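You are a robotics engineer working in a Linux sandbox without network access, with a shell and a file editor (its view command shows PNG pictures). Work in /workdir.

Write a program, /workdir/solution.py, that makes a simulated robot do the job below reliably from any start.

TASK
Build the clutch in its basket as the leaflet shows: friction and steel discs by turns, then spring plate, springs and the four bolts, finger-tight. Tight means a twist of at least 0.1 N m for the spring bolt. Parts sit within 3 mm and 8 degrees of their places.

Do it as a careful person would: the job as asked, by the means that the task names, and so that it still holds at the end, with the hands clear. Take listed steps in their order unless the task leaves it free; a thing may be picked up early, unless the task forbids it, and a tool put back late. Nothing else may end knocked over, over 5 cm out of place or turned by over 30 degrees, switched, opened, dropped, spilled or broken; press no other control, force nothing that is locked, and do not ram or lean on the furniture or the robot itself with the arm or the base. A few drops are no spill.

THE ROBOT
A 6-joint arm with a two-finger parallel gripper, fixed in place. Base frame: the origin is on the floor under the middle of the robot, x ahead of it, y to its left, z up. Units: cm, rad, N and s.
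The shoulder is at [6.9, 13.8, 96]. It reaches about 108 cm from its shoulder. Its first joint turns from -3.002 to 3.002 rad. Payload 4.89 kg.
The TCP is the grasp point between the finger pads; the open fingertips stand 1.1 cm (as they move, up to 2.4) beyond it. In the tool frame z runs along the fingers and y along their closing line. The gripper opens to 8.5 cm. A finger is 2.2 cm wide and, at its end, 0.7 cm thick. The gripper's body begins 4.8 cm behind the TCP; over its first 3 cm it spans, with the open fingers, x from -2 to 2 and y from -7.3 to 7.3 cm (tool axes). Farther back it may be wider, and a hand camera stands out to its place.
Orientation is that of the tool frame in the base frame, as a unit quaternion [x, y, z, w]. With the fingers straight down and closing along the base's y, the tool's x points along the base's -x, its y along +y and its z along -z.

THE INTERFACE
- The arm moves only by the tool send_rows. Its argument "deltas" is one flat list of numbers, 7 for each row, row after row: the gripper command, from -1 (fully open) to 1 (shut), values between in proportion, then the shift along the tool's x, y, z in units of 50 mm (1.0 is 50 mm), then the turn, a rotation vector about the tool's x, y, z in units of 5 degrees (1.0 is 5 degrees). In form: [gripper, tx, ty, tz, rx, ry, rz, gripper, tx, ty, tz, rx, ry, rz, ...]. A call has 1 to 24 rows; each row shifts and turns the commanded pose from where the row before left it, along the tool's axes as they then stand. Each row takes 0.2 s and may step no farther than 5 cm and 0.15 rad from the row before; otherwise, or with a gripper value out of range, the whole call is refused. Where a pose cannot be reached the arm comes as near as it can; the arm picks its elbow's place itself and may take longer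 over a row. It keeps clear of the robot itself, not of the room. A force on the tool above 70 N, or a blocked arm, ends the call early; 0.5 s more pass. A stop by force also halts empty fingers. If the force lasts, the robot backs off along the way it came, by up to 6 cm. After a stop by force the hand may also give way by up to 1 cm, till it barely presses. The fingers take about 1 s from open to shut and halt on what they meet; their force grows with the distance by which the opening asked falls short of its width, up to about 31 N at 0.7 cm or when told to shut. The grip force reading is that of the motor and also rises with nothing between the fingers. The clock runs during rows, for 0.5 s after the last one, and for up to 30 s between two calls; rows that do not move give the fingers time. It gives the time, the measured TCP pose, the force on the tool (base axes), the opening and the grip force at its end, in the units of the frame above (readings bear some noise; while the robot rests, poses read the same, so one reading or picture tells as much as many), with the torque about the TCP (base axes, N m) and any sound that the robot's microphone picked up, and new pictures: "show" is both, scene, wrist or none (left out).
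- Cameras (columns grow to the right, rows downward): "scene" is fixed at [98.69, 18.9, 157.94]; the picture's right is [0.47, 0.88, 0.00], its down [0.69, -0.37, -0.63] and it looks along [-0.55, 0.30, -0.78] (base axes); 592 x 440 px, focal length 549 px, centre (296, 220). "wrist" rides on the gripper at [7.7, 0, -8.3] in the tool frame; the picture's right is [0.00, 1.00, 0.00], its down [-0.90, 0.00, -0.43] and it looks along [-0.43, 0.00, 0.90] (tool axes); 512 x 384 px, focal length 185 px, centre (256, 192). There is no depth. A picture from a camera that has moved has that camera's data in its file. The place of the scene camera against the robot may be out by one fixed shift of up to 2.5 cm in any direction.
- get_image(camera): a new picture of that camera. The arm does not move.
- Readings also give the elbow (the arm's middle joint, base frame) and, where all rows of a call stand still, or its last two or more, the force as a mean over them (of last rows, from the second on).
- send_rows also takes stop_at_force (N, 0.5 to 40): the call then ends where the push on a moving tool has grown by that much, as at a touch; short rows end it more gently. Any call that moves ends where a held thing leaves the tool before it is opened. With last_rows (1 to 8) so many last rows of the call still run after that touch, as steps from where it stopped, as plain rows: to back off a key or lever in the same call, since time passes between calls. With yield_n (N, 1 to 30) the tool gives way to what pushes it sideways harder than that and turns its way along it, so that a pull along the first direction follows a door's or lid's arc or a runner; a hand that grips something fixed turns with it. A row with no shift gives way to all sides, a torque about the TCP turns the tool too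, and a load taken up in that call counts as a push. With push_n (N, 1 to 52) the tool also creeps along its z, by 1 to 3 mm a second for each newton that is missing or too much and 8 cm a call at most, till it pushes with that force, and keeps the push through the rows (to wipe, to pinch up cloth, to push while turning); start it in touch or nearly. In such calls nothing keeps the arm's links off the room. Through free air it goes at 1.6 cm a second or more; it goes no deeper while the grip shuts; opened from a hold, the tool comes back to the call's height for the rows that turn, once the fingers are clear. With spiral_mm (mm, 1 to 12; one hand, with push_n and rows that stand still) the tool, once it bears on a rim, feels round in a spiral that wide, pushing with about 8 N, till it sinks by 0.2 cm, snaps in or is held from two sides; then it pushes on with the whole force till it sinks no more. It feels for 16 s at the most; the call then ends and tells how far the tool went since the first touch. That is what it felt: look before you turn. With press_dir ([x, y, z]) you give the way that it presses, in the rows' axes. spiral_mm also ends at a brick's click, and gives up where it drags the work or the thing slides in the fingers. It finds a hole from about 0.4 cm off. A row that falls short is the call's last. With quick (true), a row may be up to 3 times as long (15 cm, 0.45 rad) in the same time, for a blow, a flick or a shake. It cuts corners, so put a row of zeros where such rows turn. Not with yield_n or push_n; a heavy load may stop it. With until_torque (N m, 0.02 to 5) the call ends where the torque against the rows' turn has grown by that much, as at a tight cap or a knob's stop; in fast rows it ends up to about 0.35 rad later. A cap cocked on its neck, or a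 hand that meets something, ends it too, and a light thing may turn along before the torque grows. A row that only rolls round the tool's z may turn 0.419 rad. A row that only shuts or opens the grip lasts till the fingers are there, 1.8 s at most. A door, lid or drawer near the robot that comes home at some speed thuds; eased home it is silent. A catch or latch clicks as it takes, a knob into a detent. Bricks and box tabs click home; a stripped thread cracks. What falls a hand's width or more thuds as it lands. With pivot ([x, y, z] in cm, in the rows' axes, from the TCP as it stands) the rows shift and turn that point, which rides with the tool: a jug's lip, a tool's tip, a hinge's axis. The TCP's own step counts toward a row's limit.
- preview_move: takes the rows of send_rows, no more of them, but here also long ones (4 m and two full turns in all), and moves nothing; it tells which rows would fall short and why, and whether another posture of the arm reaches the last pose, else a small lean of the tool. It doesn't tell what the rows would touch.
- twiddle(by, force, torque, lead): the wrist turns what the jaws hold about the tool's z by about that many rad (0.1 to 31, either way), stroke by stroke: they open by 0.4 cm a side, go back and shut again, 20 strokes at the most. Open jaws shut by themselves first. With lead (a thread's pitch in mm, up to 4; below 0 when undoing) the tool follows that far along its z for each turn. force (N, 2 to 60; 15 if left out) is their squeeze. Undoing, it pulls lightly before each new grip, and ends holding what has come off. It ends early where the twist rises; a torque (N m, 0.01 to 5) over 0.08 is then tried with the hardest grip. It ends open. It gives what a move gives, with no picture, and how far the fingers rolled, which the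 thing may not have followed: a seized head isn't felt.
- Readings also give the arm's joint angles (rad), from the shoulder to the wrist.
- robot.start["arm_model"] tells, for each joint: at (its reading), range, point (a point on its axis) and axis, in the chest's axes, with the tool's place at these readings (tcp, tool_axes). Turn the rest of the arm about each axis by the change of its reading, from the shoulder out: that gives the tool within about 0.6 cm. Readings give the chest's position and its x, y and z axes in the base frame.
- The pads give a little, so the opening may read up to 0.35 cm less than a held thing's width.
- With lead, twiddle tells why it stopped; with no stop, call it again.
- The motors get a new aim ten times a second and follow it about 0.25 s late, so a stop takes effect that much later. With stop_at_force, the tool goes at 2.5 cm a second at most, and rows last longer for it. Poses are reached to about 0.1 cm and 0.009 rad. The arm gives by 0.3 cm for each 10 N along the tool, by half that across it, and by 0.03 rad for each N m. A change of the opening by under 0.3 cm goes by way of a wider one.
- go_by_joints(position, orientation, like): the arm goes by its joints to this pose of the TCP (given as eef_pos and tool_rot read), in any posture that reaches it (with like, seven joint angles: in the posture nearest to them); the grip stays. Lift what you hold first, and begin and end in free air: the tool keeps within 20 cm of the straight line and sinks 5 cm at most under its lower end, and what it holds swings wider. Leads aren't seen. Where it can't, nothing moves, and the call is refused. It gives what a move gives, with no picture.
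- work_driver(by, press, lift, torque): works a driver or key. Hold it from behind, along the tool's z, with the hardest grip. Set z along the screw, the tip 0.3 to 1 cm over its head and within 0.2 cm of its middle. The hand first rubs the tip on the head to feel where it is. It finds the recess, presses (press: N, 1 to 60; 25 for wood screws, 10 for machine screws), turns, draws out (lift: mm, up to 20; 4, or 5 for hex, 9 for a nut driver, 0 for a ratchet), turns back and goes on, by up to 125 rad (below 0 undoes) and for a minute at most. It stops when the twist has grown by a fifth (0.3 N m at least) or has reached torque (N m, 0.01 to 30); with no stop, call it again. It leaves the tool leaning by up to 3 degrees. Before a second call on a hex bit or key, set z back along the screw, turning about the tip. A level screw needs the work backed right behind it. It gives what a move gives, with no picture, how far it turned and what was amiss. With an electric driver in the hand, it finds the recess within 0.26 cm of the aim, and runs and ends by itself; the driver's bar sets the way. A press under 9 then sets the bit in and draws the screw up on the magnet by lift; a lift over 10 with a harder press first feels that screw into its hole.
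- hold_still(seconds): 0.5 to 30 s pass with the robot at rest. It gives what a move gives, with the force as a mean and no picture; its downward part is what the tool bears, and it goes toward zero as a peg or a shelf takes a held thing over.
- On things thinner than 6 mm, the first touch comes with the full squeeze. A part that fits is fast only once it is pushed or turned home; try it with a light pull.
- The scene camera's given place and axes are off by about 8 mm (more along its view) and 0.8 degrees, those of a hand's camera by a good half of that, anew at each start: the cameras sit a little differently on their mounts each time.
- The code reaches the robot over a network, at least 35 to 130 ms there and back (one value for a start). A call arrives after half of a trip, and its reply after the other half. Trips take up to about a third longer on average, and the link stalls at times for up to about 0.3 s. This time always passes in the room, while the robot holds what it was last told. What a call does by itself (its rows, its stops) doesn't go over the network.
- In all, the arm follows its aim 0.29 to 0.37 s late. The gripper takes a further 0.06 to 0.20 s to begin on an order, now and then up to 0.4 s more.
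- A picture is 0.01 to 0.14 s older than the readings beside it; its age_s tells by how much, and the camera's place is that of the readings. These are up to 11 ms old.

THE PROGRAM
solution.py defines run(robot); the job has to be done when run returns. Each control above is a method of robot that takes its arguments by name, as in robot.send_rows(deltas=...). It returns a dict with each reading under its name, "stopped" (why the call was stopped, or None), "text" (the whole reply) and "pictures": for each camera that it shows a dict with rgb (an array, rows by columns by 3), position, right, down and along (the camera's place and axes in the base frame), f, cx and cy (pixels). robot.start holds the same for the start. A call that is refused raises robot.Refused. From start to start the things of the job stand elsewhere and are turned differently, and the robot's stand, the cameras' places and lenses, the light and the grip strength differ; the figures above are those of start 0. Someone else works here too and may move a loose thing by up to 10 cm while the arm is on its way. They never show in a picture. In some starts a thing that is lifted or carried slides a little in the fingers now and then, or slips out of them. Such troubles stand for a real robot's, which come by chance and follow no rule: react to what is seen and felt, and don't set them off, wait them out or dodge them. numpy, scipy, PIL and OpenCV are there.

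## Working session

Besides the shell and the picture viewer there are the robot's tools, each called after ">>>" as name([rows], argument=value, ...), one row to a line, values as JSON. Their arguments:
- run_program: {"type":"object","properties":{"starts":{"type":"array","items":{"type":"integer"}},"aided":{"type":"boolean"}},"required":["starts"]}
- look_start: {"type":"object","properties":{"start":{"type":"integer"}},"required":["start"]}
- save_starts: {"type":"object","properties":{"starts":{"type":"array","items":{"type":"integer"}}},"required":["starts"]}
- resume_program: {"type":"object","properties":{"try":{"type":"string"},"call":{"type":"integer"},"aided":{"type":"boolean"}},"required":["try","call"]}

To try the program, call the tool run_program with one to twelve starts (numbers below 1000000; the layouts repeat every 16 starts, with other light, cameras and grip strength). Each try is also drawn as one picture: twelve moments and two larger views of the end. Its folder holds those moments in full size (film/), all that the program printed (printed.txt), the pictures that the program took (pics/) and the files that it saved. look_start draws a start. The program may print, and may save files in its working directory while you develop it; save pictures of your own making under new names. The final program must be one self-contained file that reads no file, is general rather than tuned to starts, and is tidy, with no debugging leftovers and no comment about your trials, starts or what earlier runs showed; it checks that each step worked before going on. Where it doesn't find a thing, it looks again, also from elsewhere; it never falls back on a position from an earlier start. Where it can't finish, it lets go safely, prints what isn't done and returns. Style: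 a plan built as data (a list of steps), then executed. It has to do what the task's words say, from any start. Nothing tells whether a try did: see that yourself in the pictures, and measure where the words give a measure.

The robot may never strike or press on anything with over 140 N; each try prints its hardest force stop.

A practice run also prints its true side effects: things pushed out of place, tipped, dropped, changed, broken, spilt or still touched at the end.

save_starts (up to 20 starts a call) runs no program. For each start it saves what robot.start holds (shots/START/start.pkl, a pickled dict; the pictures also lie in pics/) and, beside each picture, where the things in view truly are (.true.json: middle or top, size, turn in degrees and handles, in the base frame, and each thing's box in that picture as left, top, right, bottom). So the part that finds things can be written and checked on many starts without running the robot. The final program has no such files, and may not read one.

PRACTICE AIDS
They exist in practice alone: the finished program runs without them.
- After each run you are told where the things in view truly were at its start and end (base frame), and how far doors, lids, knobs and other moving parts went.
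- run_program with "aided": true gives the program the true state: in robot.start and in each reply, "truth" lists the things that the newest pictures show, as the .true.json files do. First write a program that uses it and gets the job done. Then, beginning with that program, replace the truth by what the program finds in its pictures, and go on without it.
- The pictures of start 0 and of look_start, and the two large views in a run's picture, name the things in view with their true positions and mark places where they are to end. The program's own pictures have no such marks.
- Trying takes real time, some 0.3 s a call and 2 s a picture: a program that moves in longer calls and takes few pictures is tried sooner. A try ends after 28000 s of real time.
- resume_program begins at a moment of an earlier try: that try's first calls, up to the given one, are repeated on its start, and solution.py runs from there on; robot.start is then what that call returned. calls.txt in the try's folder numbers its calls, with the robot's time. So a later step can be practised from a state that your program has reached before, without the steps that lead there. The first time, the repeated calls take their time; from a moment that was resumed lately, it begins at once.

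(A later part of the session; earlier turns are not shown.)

```bash
cd /workdir && ls && ls src dev runs | head -120 && wc -l src/*.py && cat src/90_main.py
```

```text
dev
m0.png
m1.png
m2.png
m3.png
pics
runs
shots
solution.py
src
start0
dev:
ba.py
base.py
baskets.pkl
build.py
cal0.npy
cals.pkl
ed.py
f.sh
fits
flat.pkl
geo.py
lib.py
log.sh
main_drop.py
main_e1.py
main_e2.py
main_gap.py
main_slip.py
main_survey.py
main_tq.py
main_tq2.py
meas.py
meas2.py
mk_drop.py
mont.py
scene_12.pkl
scene_14.pkl
scene_17.pkl
scene_18.pkl
scene_19.pkl
scene_20.pkl
scene_23.pkl
scene_24.pkl
scene_26.pkl
scene_27.pkl
scene_31.pkl
scene_5.pkl
t_b0.py
t_b1.py
t_b2.py
t_cal.py
t_cal2.py
t_cal3.py
t_f.py
t_feat.py
t_feat1.py
t_fing.py
t_fits.py
t_hard.py
t_lean.py
t_list.py
t_list2.py
t_plan.py
t_s.py
t_scene.py
t_spring.py
t_stock.py
t_tight.py
t_x.py
topng.py

runs:
003_start0
004_start0
005_start0
006_start0
007_start12
007_start14
007_start5
008_start17
008_start18
008_start19
008_start20
008_start23
008_start24
008_start26
008_start27
008_start31
009_start15
010_start15
011_start15
012_start15
013_start15
014_start11
014_start6
015_start2
015_start4
015_start5
016_start32
016_start33
016_start35
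016_start39
016_start40
016_start42
017_start32
018_start32
019_start32
020_start40
021_start40
022_start41
022_start43
022_start44
022_start45
022_start46
022_start47
023_start48
023_start49
023_start50
023_start51
023_start54
023_start57
024_start48
025_start48
026_start48
026_start54
027_start52
027_start53
027_start55
027_start56
    31 src/05_dev.py
   197 src/10_core.py
    49 src/15_hand.py
   207 src/20_arm.py
   258 src/30_rings.py
    53 src/35_basket.py
   176 src/40_small.py
    71 src/45_flat.py
   134 src/50_scene.py
   174 src/55_stock.py
    58 src/60_survey.py
   245 src/70_plan.py
   272 src/80_job.py
   221 src/90_main.py
  2146 total


# ---------------------------------------------------------------- the steps

BOLT_PITCH_MM, THREAD_START, THREAD_ANGLE = 1.1, 0.72, 40.0
HEAD_TOP, HEAD_GRIP = 1.1, 0.24  # heights on a bolt: its top, and the fingertips in the firmest grip
LEAST_TWIST, FIRM_TWIST = 0.11, 0.2  # N m


def find_work(job):
    job.scene, views = survey(job.arm)
    take_stock(job.scene, views)
    job.most_seen = len(job.scene.loose)
    LOG('stock', {k: sum(p.kind == k for p in job.scene.loose) for k in STOCK})  # DEV


def next_seat(scene, kind):
    """The next part of this kind as it is to sit in the basket."""
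    pose = basket_goals(scene, kind)[0].pose
    stack = scene.z + FLOOR + sum(THICKNESS.get(part.kind, 0) for part in scene.fitted)
    return Part(kind, pose.at_height(scene.z + POST_TOP if kind == "bolt" else stack + lowest(kind, pose)))


def looks_fitted(job, seat):
    """Whether the hand camera sees the part's colour at its seat."""
    scene, kind = job.scene, seat.kind
    view = job.look_at(seat.pose.p, bearing(job.arm.aim.R[:, 0]), heights=[13.0])
    radius, height = {"spring": (0.7, 1.15), "bolt": (0.75, 0.2)}.get(kind, (4.65, 0.0))
    points = seat.pose(radius * heading(repeated(97, [0])) + height * UP)
    pixels = view.project(points)
    if kind in SMALL:
        share = np.mean(view.sample(tint(view, kind), pixels) > 0)
    else:
        pixels = pixels[view.sees(pixels) & ~scene.hider(None, seat.pose.p)(view, points)]
        brown = np.mean(chroma(view.sample(view.rgb, pixels))[0] > 0.25)
        share = brown if kind == "friction" else 1 - 2 * brown
    LOG('  looks', round(share, 2), len(pixels))  # DEV
    return share > 0.6


def press_stack(job, top):
    """Feels for the top of the stack on both sides of the hub and works a hanging disc home."""
    arm, scene, width = job.arm, job.scene, 8.25
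    arm.opening = width
    starts = [Pose(scene.frame([0, 0, WALL_TOP + 1.0 + tip_reach(width)]), fingers_down(scene.frame.yaw + k * PI / 2))
              for k in range(4)]
    start = max(filter(arm.reach.allows, starts), key=lambda pose: pose.R[:, 0] @ arm.aim.R[:, 0])
    job.travel(start.raised(3.5), rest=2)
    if arm.move(start, step=0.5, stop_at_force=4):
        arm.go(start.raised(3.5), step=1.0)
        return False
    arm.settle(start, across=0.08, upward=0.3, tries=4)
    target = max(top, scene.z + 4.75) + tip_reach(width)
    for wiggle in (0.05, 0.1, 0.15, 0):
        arm.move(arm.aim.at_height(target - 0.2), step=0.3, stop_at_force=4)
        LOG('  stack', round(arm.pose.p[2] - target, 2))  # DEV
        seated = arm.pose.p[2] < target + 0.22
        if seated or not wiggle:
            break
        arm.press(5, [arm.aim.spun(wiggle * k) for k in (0.5, 1, 0.5, 0, -0.5, -1, -0.5, 0)])
    arm.go(arm.aim.at_height(scene.z + SAFE_HEIGHT + tip_reach(0)), step=2.5)
    return seated


def lay_disc(job, seat):
    """Lowers a disc past the posts until its tabs or teeth are engaged, and lets it sink onto the stack."""
    job.poise(job.fetch(seat.kind), 2.7)
    job.lower(job.scene.z + HUB_TOP, 3.0)
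    job.release()


def slide_on(job, seat):
    """Brings the plate or a spring down over the posts."""
    goal = job.fetch(seat.kind)
    job.poise(goal.at_height(job.scene.z + POST_TOP + 0.35 + lowest(seat.kind, goal)), 1.5)
    if not job.feel_in(seat.pose.p[2], 8):
        raise Trouble(f"the {NAMES[seat.kind]} does not slide onto its place")
    job.release()


def screw_in(job, seat):
    """Sets a bolt into its post and turns it tight."""
    goal, z = job.fetch(seat.kind), seat.pose.p[2]
    job.poise(goal.at_height(z + 0.35 + lowest(seat.kind, goal)), 1.5)
    if not job.feel_in(z + THREAD_START, 6, 0.06):
        raise Trouble("the bolt does not enter its post")
    SAVE(job)  # DEV
    held, job.held = job.held, None
    tighten(job, seat, held)


def head_height(job, seat):
    """Feels with shut fingers how far a bolt's head stands above its seat."""
    arm, width = job.arm, 0.4
    target = seat.pose.p[2] + HEAD_TOP + tip_reach(width)
    arm.go(arm.aim.at_height(target + 1.8), step=1.0)
    arm.set_grip(width)
    arm.move(arm.aim.at_height(target - 0.6), step=0.25, stop_at_force=3)
    height = arm.pose.p[2] - target
    arm.go(arm.aim.raised(2.5), step=1.0)
    return height


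def snug(arm, tool):
    """Turns the bolt on with the hardest grip until it is firm or its head pries the fingers open; gives the twist."""
    flats_back = math.ceil(max(0.0, arm.reach.solve(tool)[2] - 0.3) / (PI / 3))
    tool, arm.opening = tool.spun(-flats_back * PI / 3), GRIPS["bolt"][0].opening
    arm.go(tool.raised(1.8), step=0.7, rest=3)
    arm.move(tool, step=0.3, stop_at_force=3)
    arm.settle(tool, across=0.12, upward=0.04, tries=4)
    arm.set_grip(0.0)
    twists = [0.0] * 3
    while len(twists) < 39 and arm.width > 1.0:
        arm.send([arm.aim.spun(0.07)])
        twists.append(arm.twist())
        if twists[-1] > FIRM_TWIST or twists[-3] > max(LEAST_TWIST, *twists[-2:]):
            break
    LOG('  snug', arm.reading['grasp_force'], arm.width, np.round(twists[3:], 2).tolist())  # DEV
    arm.set_grip(GRIPS["bolt"][0].opening)
    return max(twists)


def tighten(job, seat, held):
    """Runs the bolt between the fingers down its thread, tightens it and checks that its head is on the post."""
    arm, job.stale = job.arm, True
    start, home, angle = arm.pose.p[2], seat.pose.p[2] + held.p[2] + 0.05, 0.0
    for _ in range(5):
        rolled, stopped = arm.twiddle(min(THREAD_ANGLE - angle, 31), BOLT_PITCH_MM, FIRM_TWIST)
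        if arm.width < 1.0:
            raise Trouble("the fingers have lost the bolt's head")
        angle += rolled
        height = max(home, start - angle / (2 * PI) * BOLT_PITCH_MM / 10)
        arm.settle(arm.aim.at_height(height), across=0.2, upward=0.07, tries=3)
        if stopped or angle > THREAD_ANGLE - 1:
            break
    tool, height = arm.pose, head_height(job, seat)
    if abs(height) > THREAD_START / 2:
        raise Trouble("the bolt does not screw home")
    twist = snug(arm, tool.at_height(seat.pose.p[2] + height + HEAD_GRIP + tip_reach(GRIPS["bolt"][0].width)))
    LOG('  tight', round(twist, 3), round(height, 2))  # DEV
    if twist < LEAST_TWIST:
        raise Trouble("the bolt does not come tight")
    job.stale = False


def retighten(job, seat):
    """Takes a bolt that already stands in its post between the fingers and turns it tight."""
    arm, grip = job.arm, GRIPS["bolt"][0]
    options = [(0.0, start @ grip.pose, start) for start in symmetries(seat)]
    start = Planner(arm, job.scene, seat).cheapest(options, grip.opening)[1]
    if not start:
        raise Trouble("the bolt in the post cannot be reached")
    tool, arm.opening = start @ grip.pose, grip.opening
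    job.travel(tool.raised(3.0), rest=2)
    arm.settle(tool.raised(3.0), upward=0.3)
    height = head_height(job, seat)
    LOG('  stands', round(height, 2))  # DEV
    if not -0.4 < height < THREAD_START + 0.3:
        screw_in(job, seat)
        return
    arm.set_grip(grip.opening)
    arm.move(arm.aim.at_height(tool.p[2] + height), step=0.3, stop_at_force=3)
    arm.settle(tool.raised(max(height, 0.05)), across=0.2, upward=0.07, tries=3)
    tighten(job, seat, grip.pose.inv())


def feels_fitted(job, seat):
    return seat.kind in SMALL or press_stack(job, seat.pose.p[2])


def fit_part(job, kind, insert):
    """Fits the next part of a kind, unless one that got away has already found the seat."""
    seat = next_seat(job.scene, kind)
    seen = job.stale and looks_fitted(job, seat)
    if seen and kind == "bolt":
        retighten(job, seat)
    elif not (seen and feels_fitted(job, seat)):
        if seen:
            job.search()
            if not job.scene.strays():
                raise Trouble(f"the {NAMES[kind]} hangs above its place")
        insert(job, seat)
        if not (looks_fitted(job, seat) and feels_fitted(job, seat)):
            job.stale = True
            raise Trouble(f"the {NAMES[kind]} is not in its place")
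    job.scene.fitted.append(seat)


# Each step: what it is called, its action and the action's arguments.
PLAN = [
    ("find the work", find_work, ()),
    *[(f"{NAMES[kind]} (layer {k + 1})", fit_part, (kind, lay_disc)) for k, kind in enumerate((DISCS * 4)[:7])],
    ("spring plate", fit_part, ("plate", slide_on)),
    *[(f"spring {k + 1}", fit_part, ("spring", slide_on)) for k in range(4)],
    *[(f"bolt {k + 1}", fit_part, ("bolt", screw_in)) for k in range(4)],
]


def carry_out(job, name, action, arguments):
    """Tries a step until it is done, looking the bench over again when a second go fails too."""
    for attempt in range(7):
        try:
            if attempt:
                job.free_hand()
            action(job, *arguments)
            return True
        except Exception as trouble:
            print(f"{name}: {trouble}")
            TRACE('## trouble:', trouble)  # DEV
            if not isinstance(trouble, Trouble): import traceback; print(traceback.format_exc())  # DEV
            job.stale |= attempt > 0
    return False


def run(robot):
    job, steps = Job(robot), list(PLAN)
    if RESUME: job = LOAD(robot); steps = steps[len(job.scene.fitted) + 1:]  # DEV
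    while steps and carry_out(job, *steps[0]):
        steps.pop(0)
    carry_out(job, "clearing the hand", Job.withdraw, ())
    print("Not done: " + ", ".join(name for name, _, _ in steps) if steps else "The clutch is built.")
```

```bash
cd /workdir && cat src/05_dev.py src/10_core.py src/15_hand.py src/20_arm.py
```

```text
import pickle, io as _io, glob as _glob, time as _time  # DEV
_KEPT = []  # DEV
def TRACE(*a):  # DEV
    with open('trace.txt', 'a') as f: print(*a, file=f)  # DEV
def LOG(*a):  # DEV
    TRACE('##', *a)  # DEV
def KEEP(picture, arm):  # DEV
    _KEPT.append(1)  # DEV
    TRACE('picture', len(_KEPT) - 1, arm.reading['time'])  # DEV
    pickle.dump(dict(picture=picture, tool=(arm.pose.p, arm.pose.R), width=arm.width, fix=(arm.fix.p, arm.fix.R), gains=arm.gains, truth=arm.reading.get('truth'), time=arm.reading['time']), open('v%03d.pkl' % (len(_KEPT) - 1), 'wb'))  # DEV
def _flat(o, memo):  # DEV
    if isinstance(o, (list, tuple)): return type(o)(_flat(x, memo) for x in o) if type(o) in (list, tuple) else None  # DEV
    if isinstance(o, dict): return {k: _flat(v, memo) for k, v in o.items()}  # DEV
    if type(o).__name__ in ('Job', 'Arm', 'Reach', 'Scene', 'Part', 'Pose', 'Grip', 'Move', 'Goal'):  # DEV
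        if id(o) not in memo: memo[id(o)] = {'__c': type(o).__name__, **{k: _flat(v, memo) for k, v in vars(o).items() if k not in ('robot', 'reading', 'views')}}  # DEV
        return memo[id(o)]  # DEV
    return o  # DEV
def _unflat(o, memo):  # DEV
    if isinstance(o, (list, tuple)): return type(o)(_unflat(x, memo) for x in o)  # DEV
    if isinstance(o, dict) and '__c' in o:  # DEV
        if id(o) not in memo:  # DEV
            memo[id(o)] = x = object.__new__(globals()[o['__c']]); vars(x).update({k: _unflat(v, memo) for k, v in o.items() if k != '__c'})  # DEV
        return memo[id(o)]  # DEV
    return {k: _unflat(v, memo) for k, v in o.items()} if isinstance(o, dict) else o  # DEV
def SAVE(job):  # DEV
    pickle.dump(_flat(job, {}), open('state_%07.1f.pkl' % job.arm.reading['time'], 'wb'))  # DEV
def LOAD(robot):  # DEV
    if not RESUME: return None  # DEV
    job = _unflat(pickle.loads(RESUME), {}); job.arm.robot, job.arm.reading = robot, robot.start  # DEV
    return job  # DEV
RESUME = None  # DEV
"""Builds a multi-plate clutch in its basket: discs by turns, spring plate, springs and finger-tight bolts.

The hand camera is calibrated on the discs and then finds every part. Each part is looked at closely, gripped
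(by way of a resting place if it lies badly), measured again in the fingers, felt into its seat and checked there.
Units are cm, rad and N. The plan is at the end of the file.
"""
import functools
import itertools
import math

import cv2
import numpy as np
from scipy.spatial.transform import Rotation

PI = math.pi
UP = np.array([0.0, 0.0, 1.0])


class Trouble(Exception):
    """A step did not go as planned."""


# ---------------------------------------------------------------- geometry

def unit(v):
    v = np.asarray(v, float)
    return v / (np.linalg.norm(v, axis=-1, keepdims=True) + 1e-12)


def norm(v):
    return float(np.linalg.norm(v))


def wrap(angle, period=2 * PI):
    return (angle + period / 2) % period - period / 2


def heading(angle):
    """Level unit vector(s) at the given angle(s) from the x axis."""
    angle = np.asarray(angle, float)
    return np.stack([np.cos(angle), np.sin(angle), np.zeros_like(angle)], -1)


def bearing(v):
    return math.atan2(v[1], v[0])


def turn(rotvec):
    return cv2.Rodrigues(np.asarray(rotvec, float))[0]


def rotvec_of(matrix):
    return Rotation.from_matrix(matrix).as_rotvec()


def swing(a, b):
    """Rotation vector of the shortest turn from direction a to direction b."""
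    axis = np.cross(a, b)
    if norm(axis) < 1e-9:
        return np.zeros(3) if a @ b > 0 else PI * unit(np.cross(a, [0.6, 0.8, 0.0]))
    return unit(axis) * math.atan2(norm(axis), a @ b)


class Pose:
    """A rigid transform: position p and axes R (as columns)."""

    def __init__(self, p=(0, 0, 0), R=None):
        self.p = np.array(p, float)
        self.R = np.eye(3) if R is None else np.array(R, float)

    def __call__(self, points):
        return np.asarray(points, float) @ self.R.T + self.p

    def __matmul__(self, other):
        return Pose(self(other.p), self.R @ other.R)

    def inv(self):
        return Pose(-self.p @ self.R, self.R.T)

    def moved(self, shift):
        return Pose(self.p + shift, self.R)

    def raised(self, dz):
        return self.moved(dz * UP)

    def at_height(self, z):
        return self.raised(z - self.p[2])

    def nudged(self, x):
        """Shifted by x[:3] and turned about its own origin by x[3:6], both in outer axes."""
        return Pose(self.p + x[:3], turn(x[3:6]) @ self.R)

    def spun(self, angle):
        return Pose(self.p, self.R @ turn(angle * UP))

    def pitched(self, angle):
        return Pose(self.p, self.R @ turn([0, angle, 0]))

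    @property
    def axis(self):
        return self.R[:, 2]

    @property
    def yaw(self):
        return bearing((turn(swing(self.axis, UP)) @ self.R)[:, 0])

    @property
    def tilt(self):
        return math.acos(np.clip(self.R[2, 2], -1, 1))


def level(p, yaw=0.0):
    return Pose(p, turn(yaw * UP))


def fingers_down(yaw, lean=0.0):
    """Tool axes with the camera towards yaw; a positive lean lifts the camera's side."""
    c, s = math.cos(yaw), math.sin(yaw)
    return np.array([[c, s, 0], [s, -c, 0], [0, 0, -1.0]]) @ turn([0, lean, 0])


def tip_reach(width):
    """How far the fingertips stand beyond the TCP at an opening."""
    return math.sqrt(5.72 ** 2 - (width / 2 - 0.6) ** 2) - 3.29


# ---------------------------------------------------------------- pictures

class View:
    """One picture with the camera's reported pose; `fix` corrects that pose."""

    def __init__(self, picture, fix=None, width=None):
        self.rgb = np.asarray(picture["rgb"], np.float32)
        axes = np.array([picture["right"], picture["down"], picture["along"]], float).T
        self.given = Pose(picture["position"], Rotation.from_matrix(axes).as_matrix())
        self.f = float(picture["f"])
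        self.centre = np.array([picture["cx"] - 0.5, picture["cy"] - 0.5])
        self.fix = fix or Pose()
        self.width = width
        self.free = np.ones(self.rgb.shape[:2], np.uint8)
        self.tool = None

    @property
    def pose(self):
        return self.given @ self.fix

    def project(self, points, pose=None):
        pose = pose or self.pose
        q = (np.asarray(points, float) - pose.p) @ pose.R
        return self.centre + self.f * q[..., :2] / np.maximum(q[..., 2:], 0.5)

    def rays(self, pixels):
        xy = (np.asarray(pixels, float) - self.centre) / self.f
        return unit(np.concatenate([xy, np.ones_like(xy[..., :1])], -1) @ self.pose.R.T)

    def on_plane(self, pixels, z):
        rays, eye = self.rays(pixels), self.pose.p
        return eye + rays * (z - eye[2]) / np.minimum(rays[..., 2:], -1e-3)

    def sample(self, image, pixels, mode=cv2.INTER_LINEAR):
        pixels = np.clip(pixels, -1000, 2000).astype(np.float32)
        flat = pixels.reshape(-1, pixels.shape[-2], 2)
        values = cv2.remap(image, flat[..., 0], flat[..., 1], mode)
        return values.reshape(pixels.shape[:-1] + image.shape[2:])

    def sees(self, pixels):
        return self.sample(self.free, pixels, cv2.INTER_NEAREST) > 0


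class Grid:
    """A square level raster; rows run along y, columns along x."""

    def __init__(self, centre, half, step):
        self.step, self.n = step, 2 * int(half / step) + 1
        self.origin = np.asarray(centre[:2], float) - (self.n // 2) * step

    def points(self, z):
        ticks = np.arange(self.n) * self.step
        x, y = np.meshgrid(self.origin[0] + ticks, self.origin[1] + ticks)
        return np.stack([x, y, np.full_like(x, z)], -1)

    def cell(self, points):
        return (np.asarray(points)[..., :2] - self.origin) / self.step

    def point(self, column, row, z):
        return np.array([*(self.origin + self.step * np.array([column, row])), z])

    def rectify(self, view, z, image=None):
        """The picture laid on the plane at height z, and where it is valid."""
        pixels = view.project(self.points(z))
        return view.sample(view.rgb if image is None else image, pixels), view.sees(pixels)


def chroma(rgb):
    """Red over green and green over blue as logarithms: free of brightness."""
    logs = np.log(np.maximum(rgb, 0) + 6.0)
    return logs[..., 0] - logs[..., 1], logs[..., 1] - logs[..., 2]


# ---------------------------------------------------------------- the hand's shape

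def finger_pieces(width):
    """Convex pieces of both fingers: (half width along tool x, outline in tool y and z)."""
    h, t = width / 2, tip_reach(width)
    shut = 0.8 * (1 - width / 8.5)
    knuckle = np.array([3.06 + 3.17 * math.cos(shut - 0.12), -8.35 + 3.17 * math.sin(shut - 0.12)])

    def link(a, b, radius):
        rim = radius * heading(np.arange(8) * PI / 4)[:, :2]
        return np.vstack([rim + a, rim + b])

    half = [(1.1, [h, t] + np.array([[0, 0], [0.75, 0], [0.75, -3.75], [0, -3.75]])),
            (0.85, [h, t] + np.array([[0.7, -0.58], [1.3, -0.58], [1.45, -1.0], [1.9, -3.75], [0.7, -3.75]])),
            (1.35, [h, t] + np.array([[0.1, -3.75], [1.9, -3.75], [3.1, -4.8], [3.1, -5.6], [0.1, -5.0]])),
            (1.95, link([1.32, -7.75], [h + 0.75, t - 4.45], 0.65)),
            (1.35, link(knuckle, [h + 2.55, t - 5.1], 0.65))]
    return half + [(x, outline * [-1, 1]) for x, outline in half]


def prism(half, outline):
    return np.vstack([np.insert(outline, 0, x, axis=1) for x in (-half, half)])


def hand_mask(view):
    """Which pixels of the hand camera's picture the hand itself leaves free."""
    covered = np.zeros(view.rgb.shape[:2], np.uint8)
    palm = (3.75, np.array([[-3.75, -6.6], [3.75, -6.6], [3.75, -8.5], [-3.75, -8.5]]))
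    for half, outline in finger_pieces(view.width) + [palm]:
        pixels = view.project(view.tool(prism(half, outline)))
        cv2.fillConvexPoly(covered, cv2.convexHull(np.rint(pixels).astype(np.int32)), 1)
    free = 1 - cv2.dilate(covered, np.ones((3, 3), np.uint8))
    free[:1], free[-1:], free[:, :1], free[:, -1:] = 0, 0, 0, 0
    return free


@functools.lru_cache(maxsize=None)
def finger_points(width):
    """Points on the surface of both fingers and of the palm between them, in the tool frame."""
    points = []
    for half, outline in finger_pieces(width) + [(2.0, np.array([[-2.5, -4.8], [2.5, -4.8], [3.5, -8], [-3.5, -8]]))]:
        spacing = 0.38 if half < 1.2 else 1.0
        corners = cv2.convexHull(outline.astype(np.float32))[:, 0]
        border = np.vstack([np.linspace(a, b, math.ceil(norm(b - a) / spacing), endpoint=False)
                            for a, b in zip(corners, np.roll(corners, -1, 0))])
        points += [np.insert(border, 0, x, axis=1) for x in np.linspace(-half, half, 5 if half < 1.2 else 3)]
    return np.vstack(points)


# ---------------------------------------------------------------- the arm

OPEN = 8.5
ROLL_LIMIT = 2.98


class Reach:
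    """Closed-form reach and wrist roll of the arm, from the robot's own model."""

    def __init__(self, start):
        model = start["arm_model"]
        point, side = np.array(model["point"], float), np.array(model["axis"][1], float)
        self.shoulder = point[0] + start["chest position"]
        out = np.cross(side, UP)
        flat = (point - point[0]) @ np.array([out, UP]).T
        self.offset = float((point[5] - point[0]) @ side)
        self.span = norm(flat[3] - flat[1]) + norm(flat[4] - flat[3])
        axis5, axis6 = np.array(model["axis"][5], float), np.array(model["axis"][6], float)
        self.wrist = abs(float((point[6] - point[4]) @ axis5))
        self.hand = float((np.array(model["tcp"]) - point[5]) @ axis6)

    def solve(self, pose):
        """Spare reach in cm, the first joint's angle and the last joint's angle."""
        centre = pose.p - self.hand * pose.axis - self.shoulder
        base = bearing(centre) - math.asin(min(1.0, self.offset / max(norm(centre[:2]), 1e-6)))
        side = heading(base + PI / 2)
        inward = unit(np.cross(side, pose.axis))
        spare = self.span - norm(centre - self.offset * side + self.wrist * inward)
        x = pose.R[:, 0]
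        return spare, base, math.atan2(np.cross(inward, x) @ pose.axis, inward @ x)

    def wrist_points(self, pose):
        """Where the wrist's housings are for a tool pose."""
        side = heading(self.solve(pose)[1] + PI / 2)
        centre, inward = pose.p - self.hand * pose.axis, self.wrist * unit(np.cross(side, pose.axis))
        return centre + np.array([0 * side, inward, inward - self.offset * side])

    def allows(self, pose, spare=0.5):
        left, _, roll = self.solve(pose)
        return left >= spare and abs(roll) <= ROLL_LIMIT


class Arm:
    """Motion, grip and pictures on top of the robot's controls."""

    def __init__(self, robot):
        self.robot = robot
        self.reading = robot.start
        self.reach = Reach(robot.start)
        self.aim = self.pose
        self.opening = OPEN
        self.mount = self.pose.inv() @ View(robot.start["pictures"]["wrist"]).given
        self.fix = Pose()
        self.gains = np.ones(3, np.float32)

    @property
    def pose(self):
        return Pose(self.reading["eef_pos"], Rotation.from_quat(self.reading["tool_rot"]).as_matrix())

    @property
    def width(self):
        return float(self.reading["gripper_width"])

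    @property
    def eye(self):
        """The hand camera in the tool frame."""
        return self.mount @ self.fix

    def body(self, pose, width):
        """Spheres that cover the fingers, the hand, its camera and the wrist, as (centres, radii)."""
        camera = self.eye([0, 0, -1.3])
        balls = np.array([[0, 0, -11, 4.3], [0, 0, -15, 4.4], [0, 0, -20, 5.0], [-4.2, 0, -12, 3.0], [*camera, 2.3],
                          [*(camera + [3.5, 0, -13]) / 2, 1.3]])
        fingers = finger_points(round(width, 1))
        centres = np.vstack([pose(fingers), pose(balls[:, :3]), self.reach.wrist_points(pose)])
        return centres, np.r_[np.zeros(len(fingers)), balls[:, 3], [7.0] * 3]

    def line(self, start, goal, step):
        """Poses along a straight line; the wrist rolls the way round that its joint allows."""
        parts = []
        for pose in (start, goal):
            lean = swing(-UP, pose.axis)
            _, base, roll = self.reach.solve(pose)
            yaw = bearing((turn(-lean) @ pose.R)[:, 0])
            near = PI + base - roll
            parts.append((lean, near + wrap(yaw - near)))
        (lean0, yaw0), (lean1, yaw1) = parts
        angle = norm(lean1 - lean0) + abs(yaw1 - yaw0)
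        count = max(1, math.ceil(norm(goal.p - start.p) / step), math.ceil(angle / 0.14))
        return [Pose(start.p + t * (goal.p - start.p),
                     turn(lean0 + t * (lean1 - lean0)) @ fingers_down(yaw0 + t * (yaw1 - yaw0)))
                for t in np.arange(1, count + 1) / count]

    def send(self, poses, show=None, **options):
        """Runs through the poses; tells why the robot stopped early, if it did."""
        for first in range(0, len(poses), 24):
            deltas, last = [], self.aim
            for pose in poses[first:first + 24]:
                step = last.inv() @ pose
                deltas += [1 - 2 * self.opening / OPEN, *(step.p / 5), *(rotvec_of(step.R) / math.radians(5))]
                last = pose
            if show and first + 24 >= len(poses):
                options["show"] = show
            self.reading = self.robot.send_rows(deltas=[float(v) for v in deltas], **options)
            self.aim = last
            TRACE('send', self.reading['time'], self.aim.p.round(2), self.reading['eef_pos'], self.reading['force'], self.opening, self.width, self.reading['stopped'] or '', self.reading.get('sound', ''))  # DEV
            if self.reading["stopped"] or norm(self.pose.p - last.p) > 1.2:
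                self.aim = self.pose
                return self.reading["stopped"] or "fell short"
        return None

    def move(self, *goals, step=4.5, rest=0, **options):
        """Straight lines through the goals; `rest` still rows let the arm come to a halt."""
        poses, last = [], self.aim
        for goal in goals:
            if poses:
                poses.append(last)
            poses += self.line(last, goal, step)
            last = goal
        return self.send(poses + [last] * rest, **options)

    def go(self, *goals, **options):
        """A move through free air, which has to arrive."""
        stopped = self.move(*goals, **options)
        if stopped:
            raise Trouble("the arm was stopped: " + stopped)
        off = self.aim.inv() @ self.pose
        if norm(off.p) > 0.22 or norm(rotvec_of(off.R)) > 0.02:
            TRACE('resync', off.p.round(2), rotvec_of(off.R).round(3))  # DEV
            self.aim = self.pose

    def press(self, force, poses=None, **options):
        """Pushes along the fingers with a steady force while running through the poses."""
        self.send(poses or [self.aim] * 3, push_n=force, **options)
        self.aim = self.pose

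    def twiddle(self, angle, lead, torque):
        """Turns the held screw stroke by stroke; gives the angle and whether it stopped early."""
        self.reading = self.robot.twiddle(by=angle, force=15, torque=torque, lead=lead)
        self.aim, self.opening = self.pose, self.width
        LOG('  twiddle', self.reading['time'], self.reading['eef_pos'], self.reading.get('fingers rolled'), self.reading.get('strokes'), self.reading['stopped'], self.reading.get('sound'))  # DEV
        return abs(float(self.reading.get("fingers rolled", 0))), bool(self.reading["stopped"])

    def route(self, goal, height):
        """Corners of a way to the goal: up to the height, across and down."""
        start = self.aim
        if norm(goal.p[:2] - start.p[:2]) < 0.5 and norm(rotvec_of(start.R.T @ goal.R)) < 0.1:
            return [goal]
        corners = [self.within_reach(start.at_height(height))] if start.p[2] < height - 0.5 else []
        if goal.p[2] < height - 0.5:
            corners.append(self.within_reach(goal.at_height(height)))
        return corners + [goal]

    def within_reach(self, pose):
        """The pose, drawn towards the shoulder as far as the arm needs."""
        inward = -heading(bearing(pose.p - self.reach.shoulder))
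        return pose.moved(inward * max(0.0, 0.4 - self.reach.solve(pose)[0]) * 1.1)

    def settle(self, goal, point=(0, 0, 0), across=0.06, upward=0.12, tries=7):
        """Corrects until a point that rides with the tool is where the goal pose puts it."""
        for count in range(tries + 1):
            error = goal(point) - self.pose(point)
            slack = 1 + 0.1 * count
            if count == tries or (norm(error[:2]) < across * slack and abs(error[2]) < upward * slack):
                break
            self.send([self.aim.moved(0.7 * error)] * 2)
        TRACE('settled', count, error.round(3))  # DEV
        return error

    def set_grip(self, opening, **options):
        self.opening = float(np.clip(opening, 0.0, OPEN))
        self.send([self.aim], **options)

    def twist(self):
        """The torque about the vertical in N m, as a mean of several readings unless it is plainly small."""
        readings = [self.reading["wrist_torque"][2]]
        while len(readings) < 6 and np.mean(readings) > 0.07:
            self.reading = self.robot.hold_still(seconds=0.5)
            readings.append(self.reading["wrist_torque"][2])
        return float(np.mean(readings))

    def picture(self, camera="wrist"):
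        pictures = self.reading.get("pictures") or {}
        if camera not in pictures:
            pictures = self.robot.get_image(camera=camera)["pictures"]
        if camera != "wrist":
            return View(pictures[camera])
        view = View(pictures[camera], self.fix, self.width)
        view.rgb, view.tool = view.rgb * self.gains, self.pose
        view.free = hand_mask(view)
        KEEP(pictures[camera], self)  # DEV
        self.reading = dict(self.reading, pictures={})
        return view

    def viewpoint(self, target, height, yaw, lean=0.0, aside=0.0):
        """A tool pose at this height with the target in the clear part of the hand camera's picture."""
        for share in np.arange(0, 0.8, 0.1):
            outward = heading(bearing(target - self.reach.shoulder))
            R = turn(share * np.cross(-UP, outward)) @ fingers_down(yaw, lean)
            eye, sight = R @ self.eye.p, R @ unit([-0.12, aside, 1])
            pose = Pose(target - sight * (target[2] - height - eye[2]) / sight[2] - eye, R)
            if self.reach.solve(pose)[0] > 1.0:
                break
        roll = self.reach.solve(pose)[2]
        return self.within_reach(pose.spun(np.clip(roll, -2.8, 2.8) - roll))
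```

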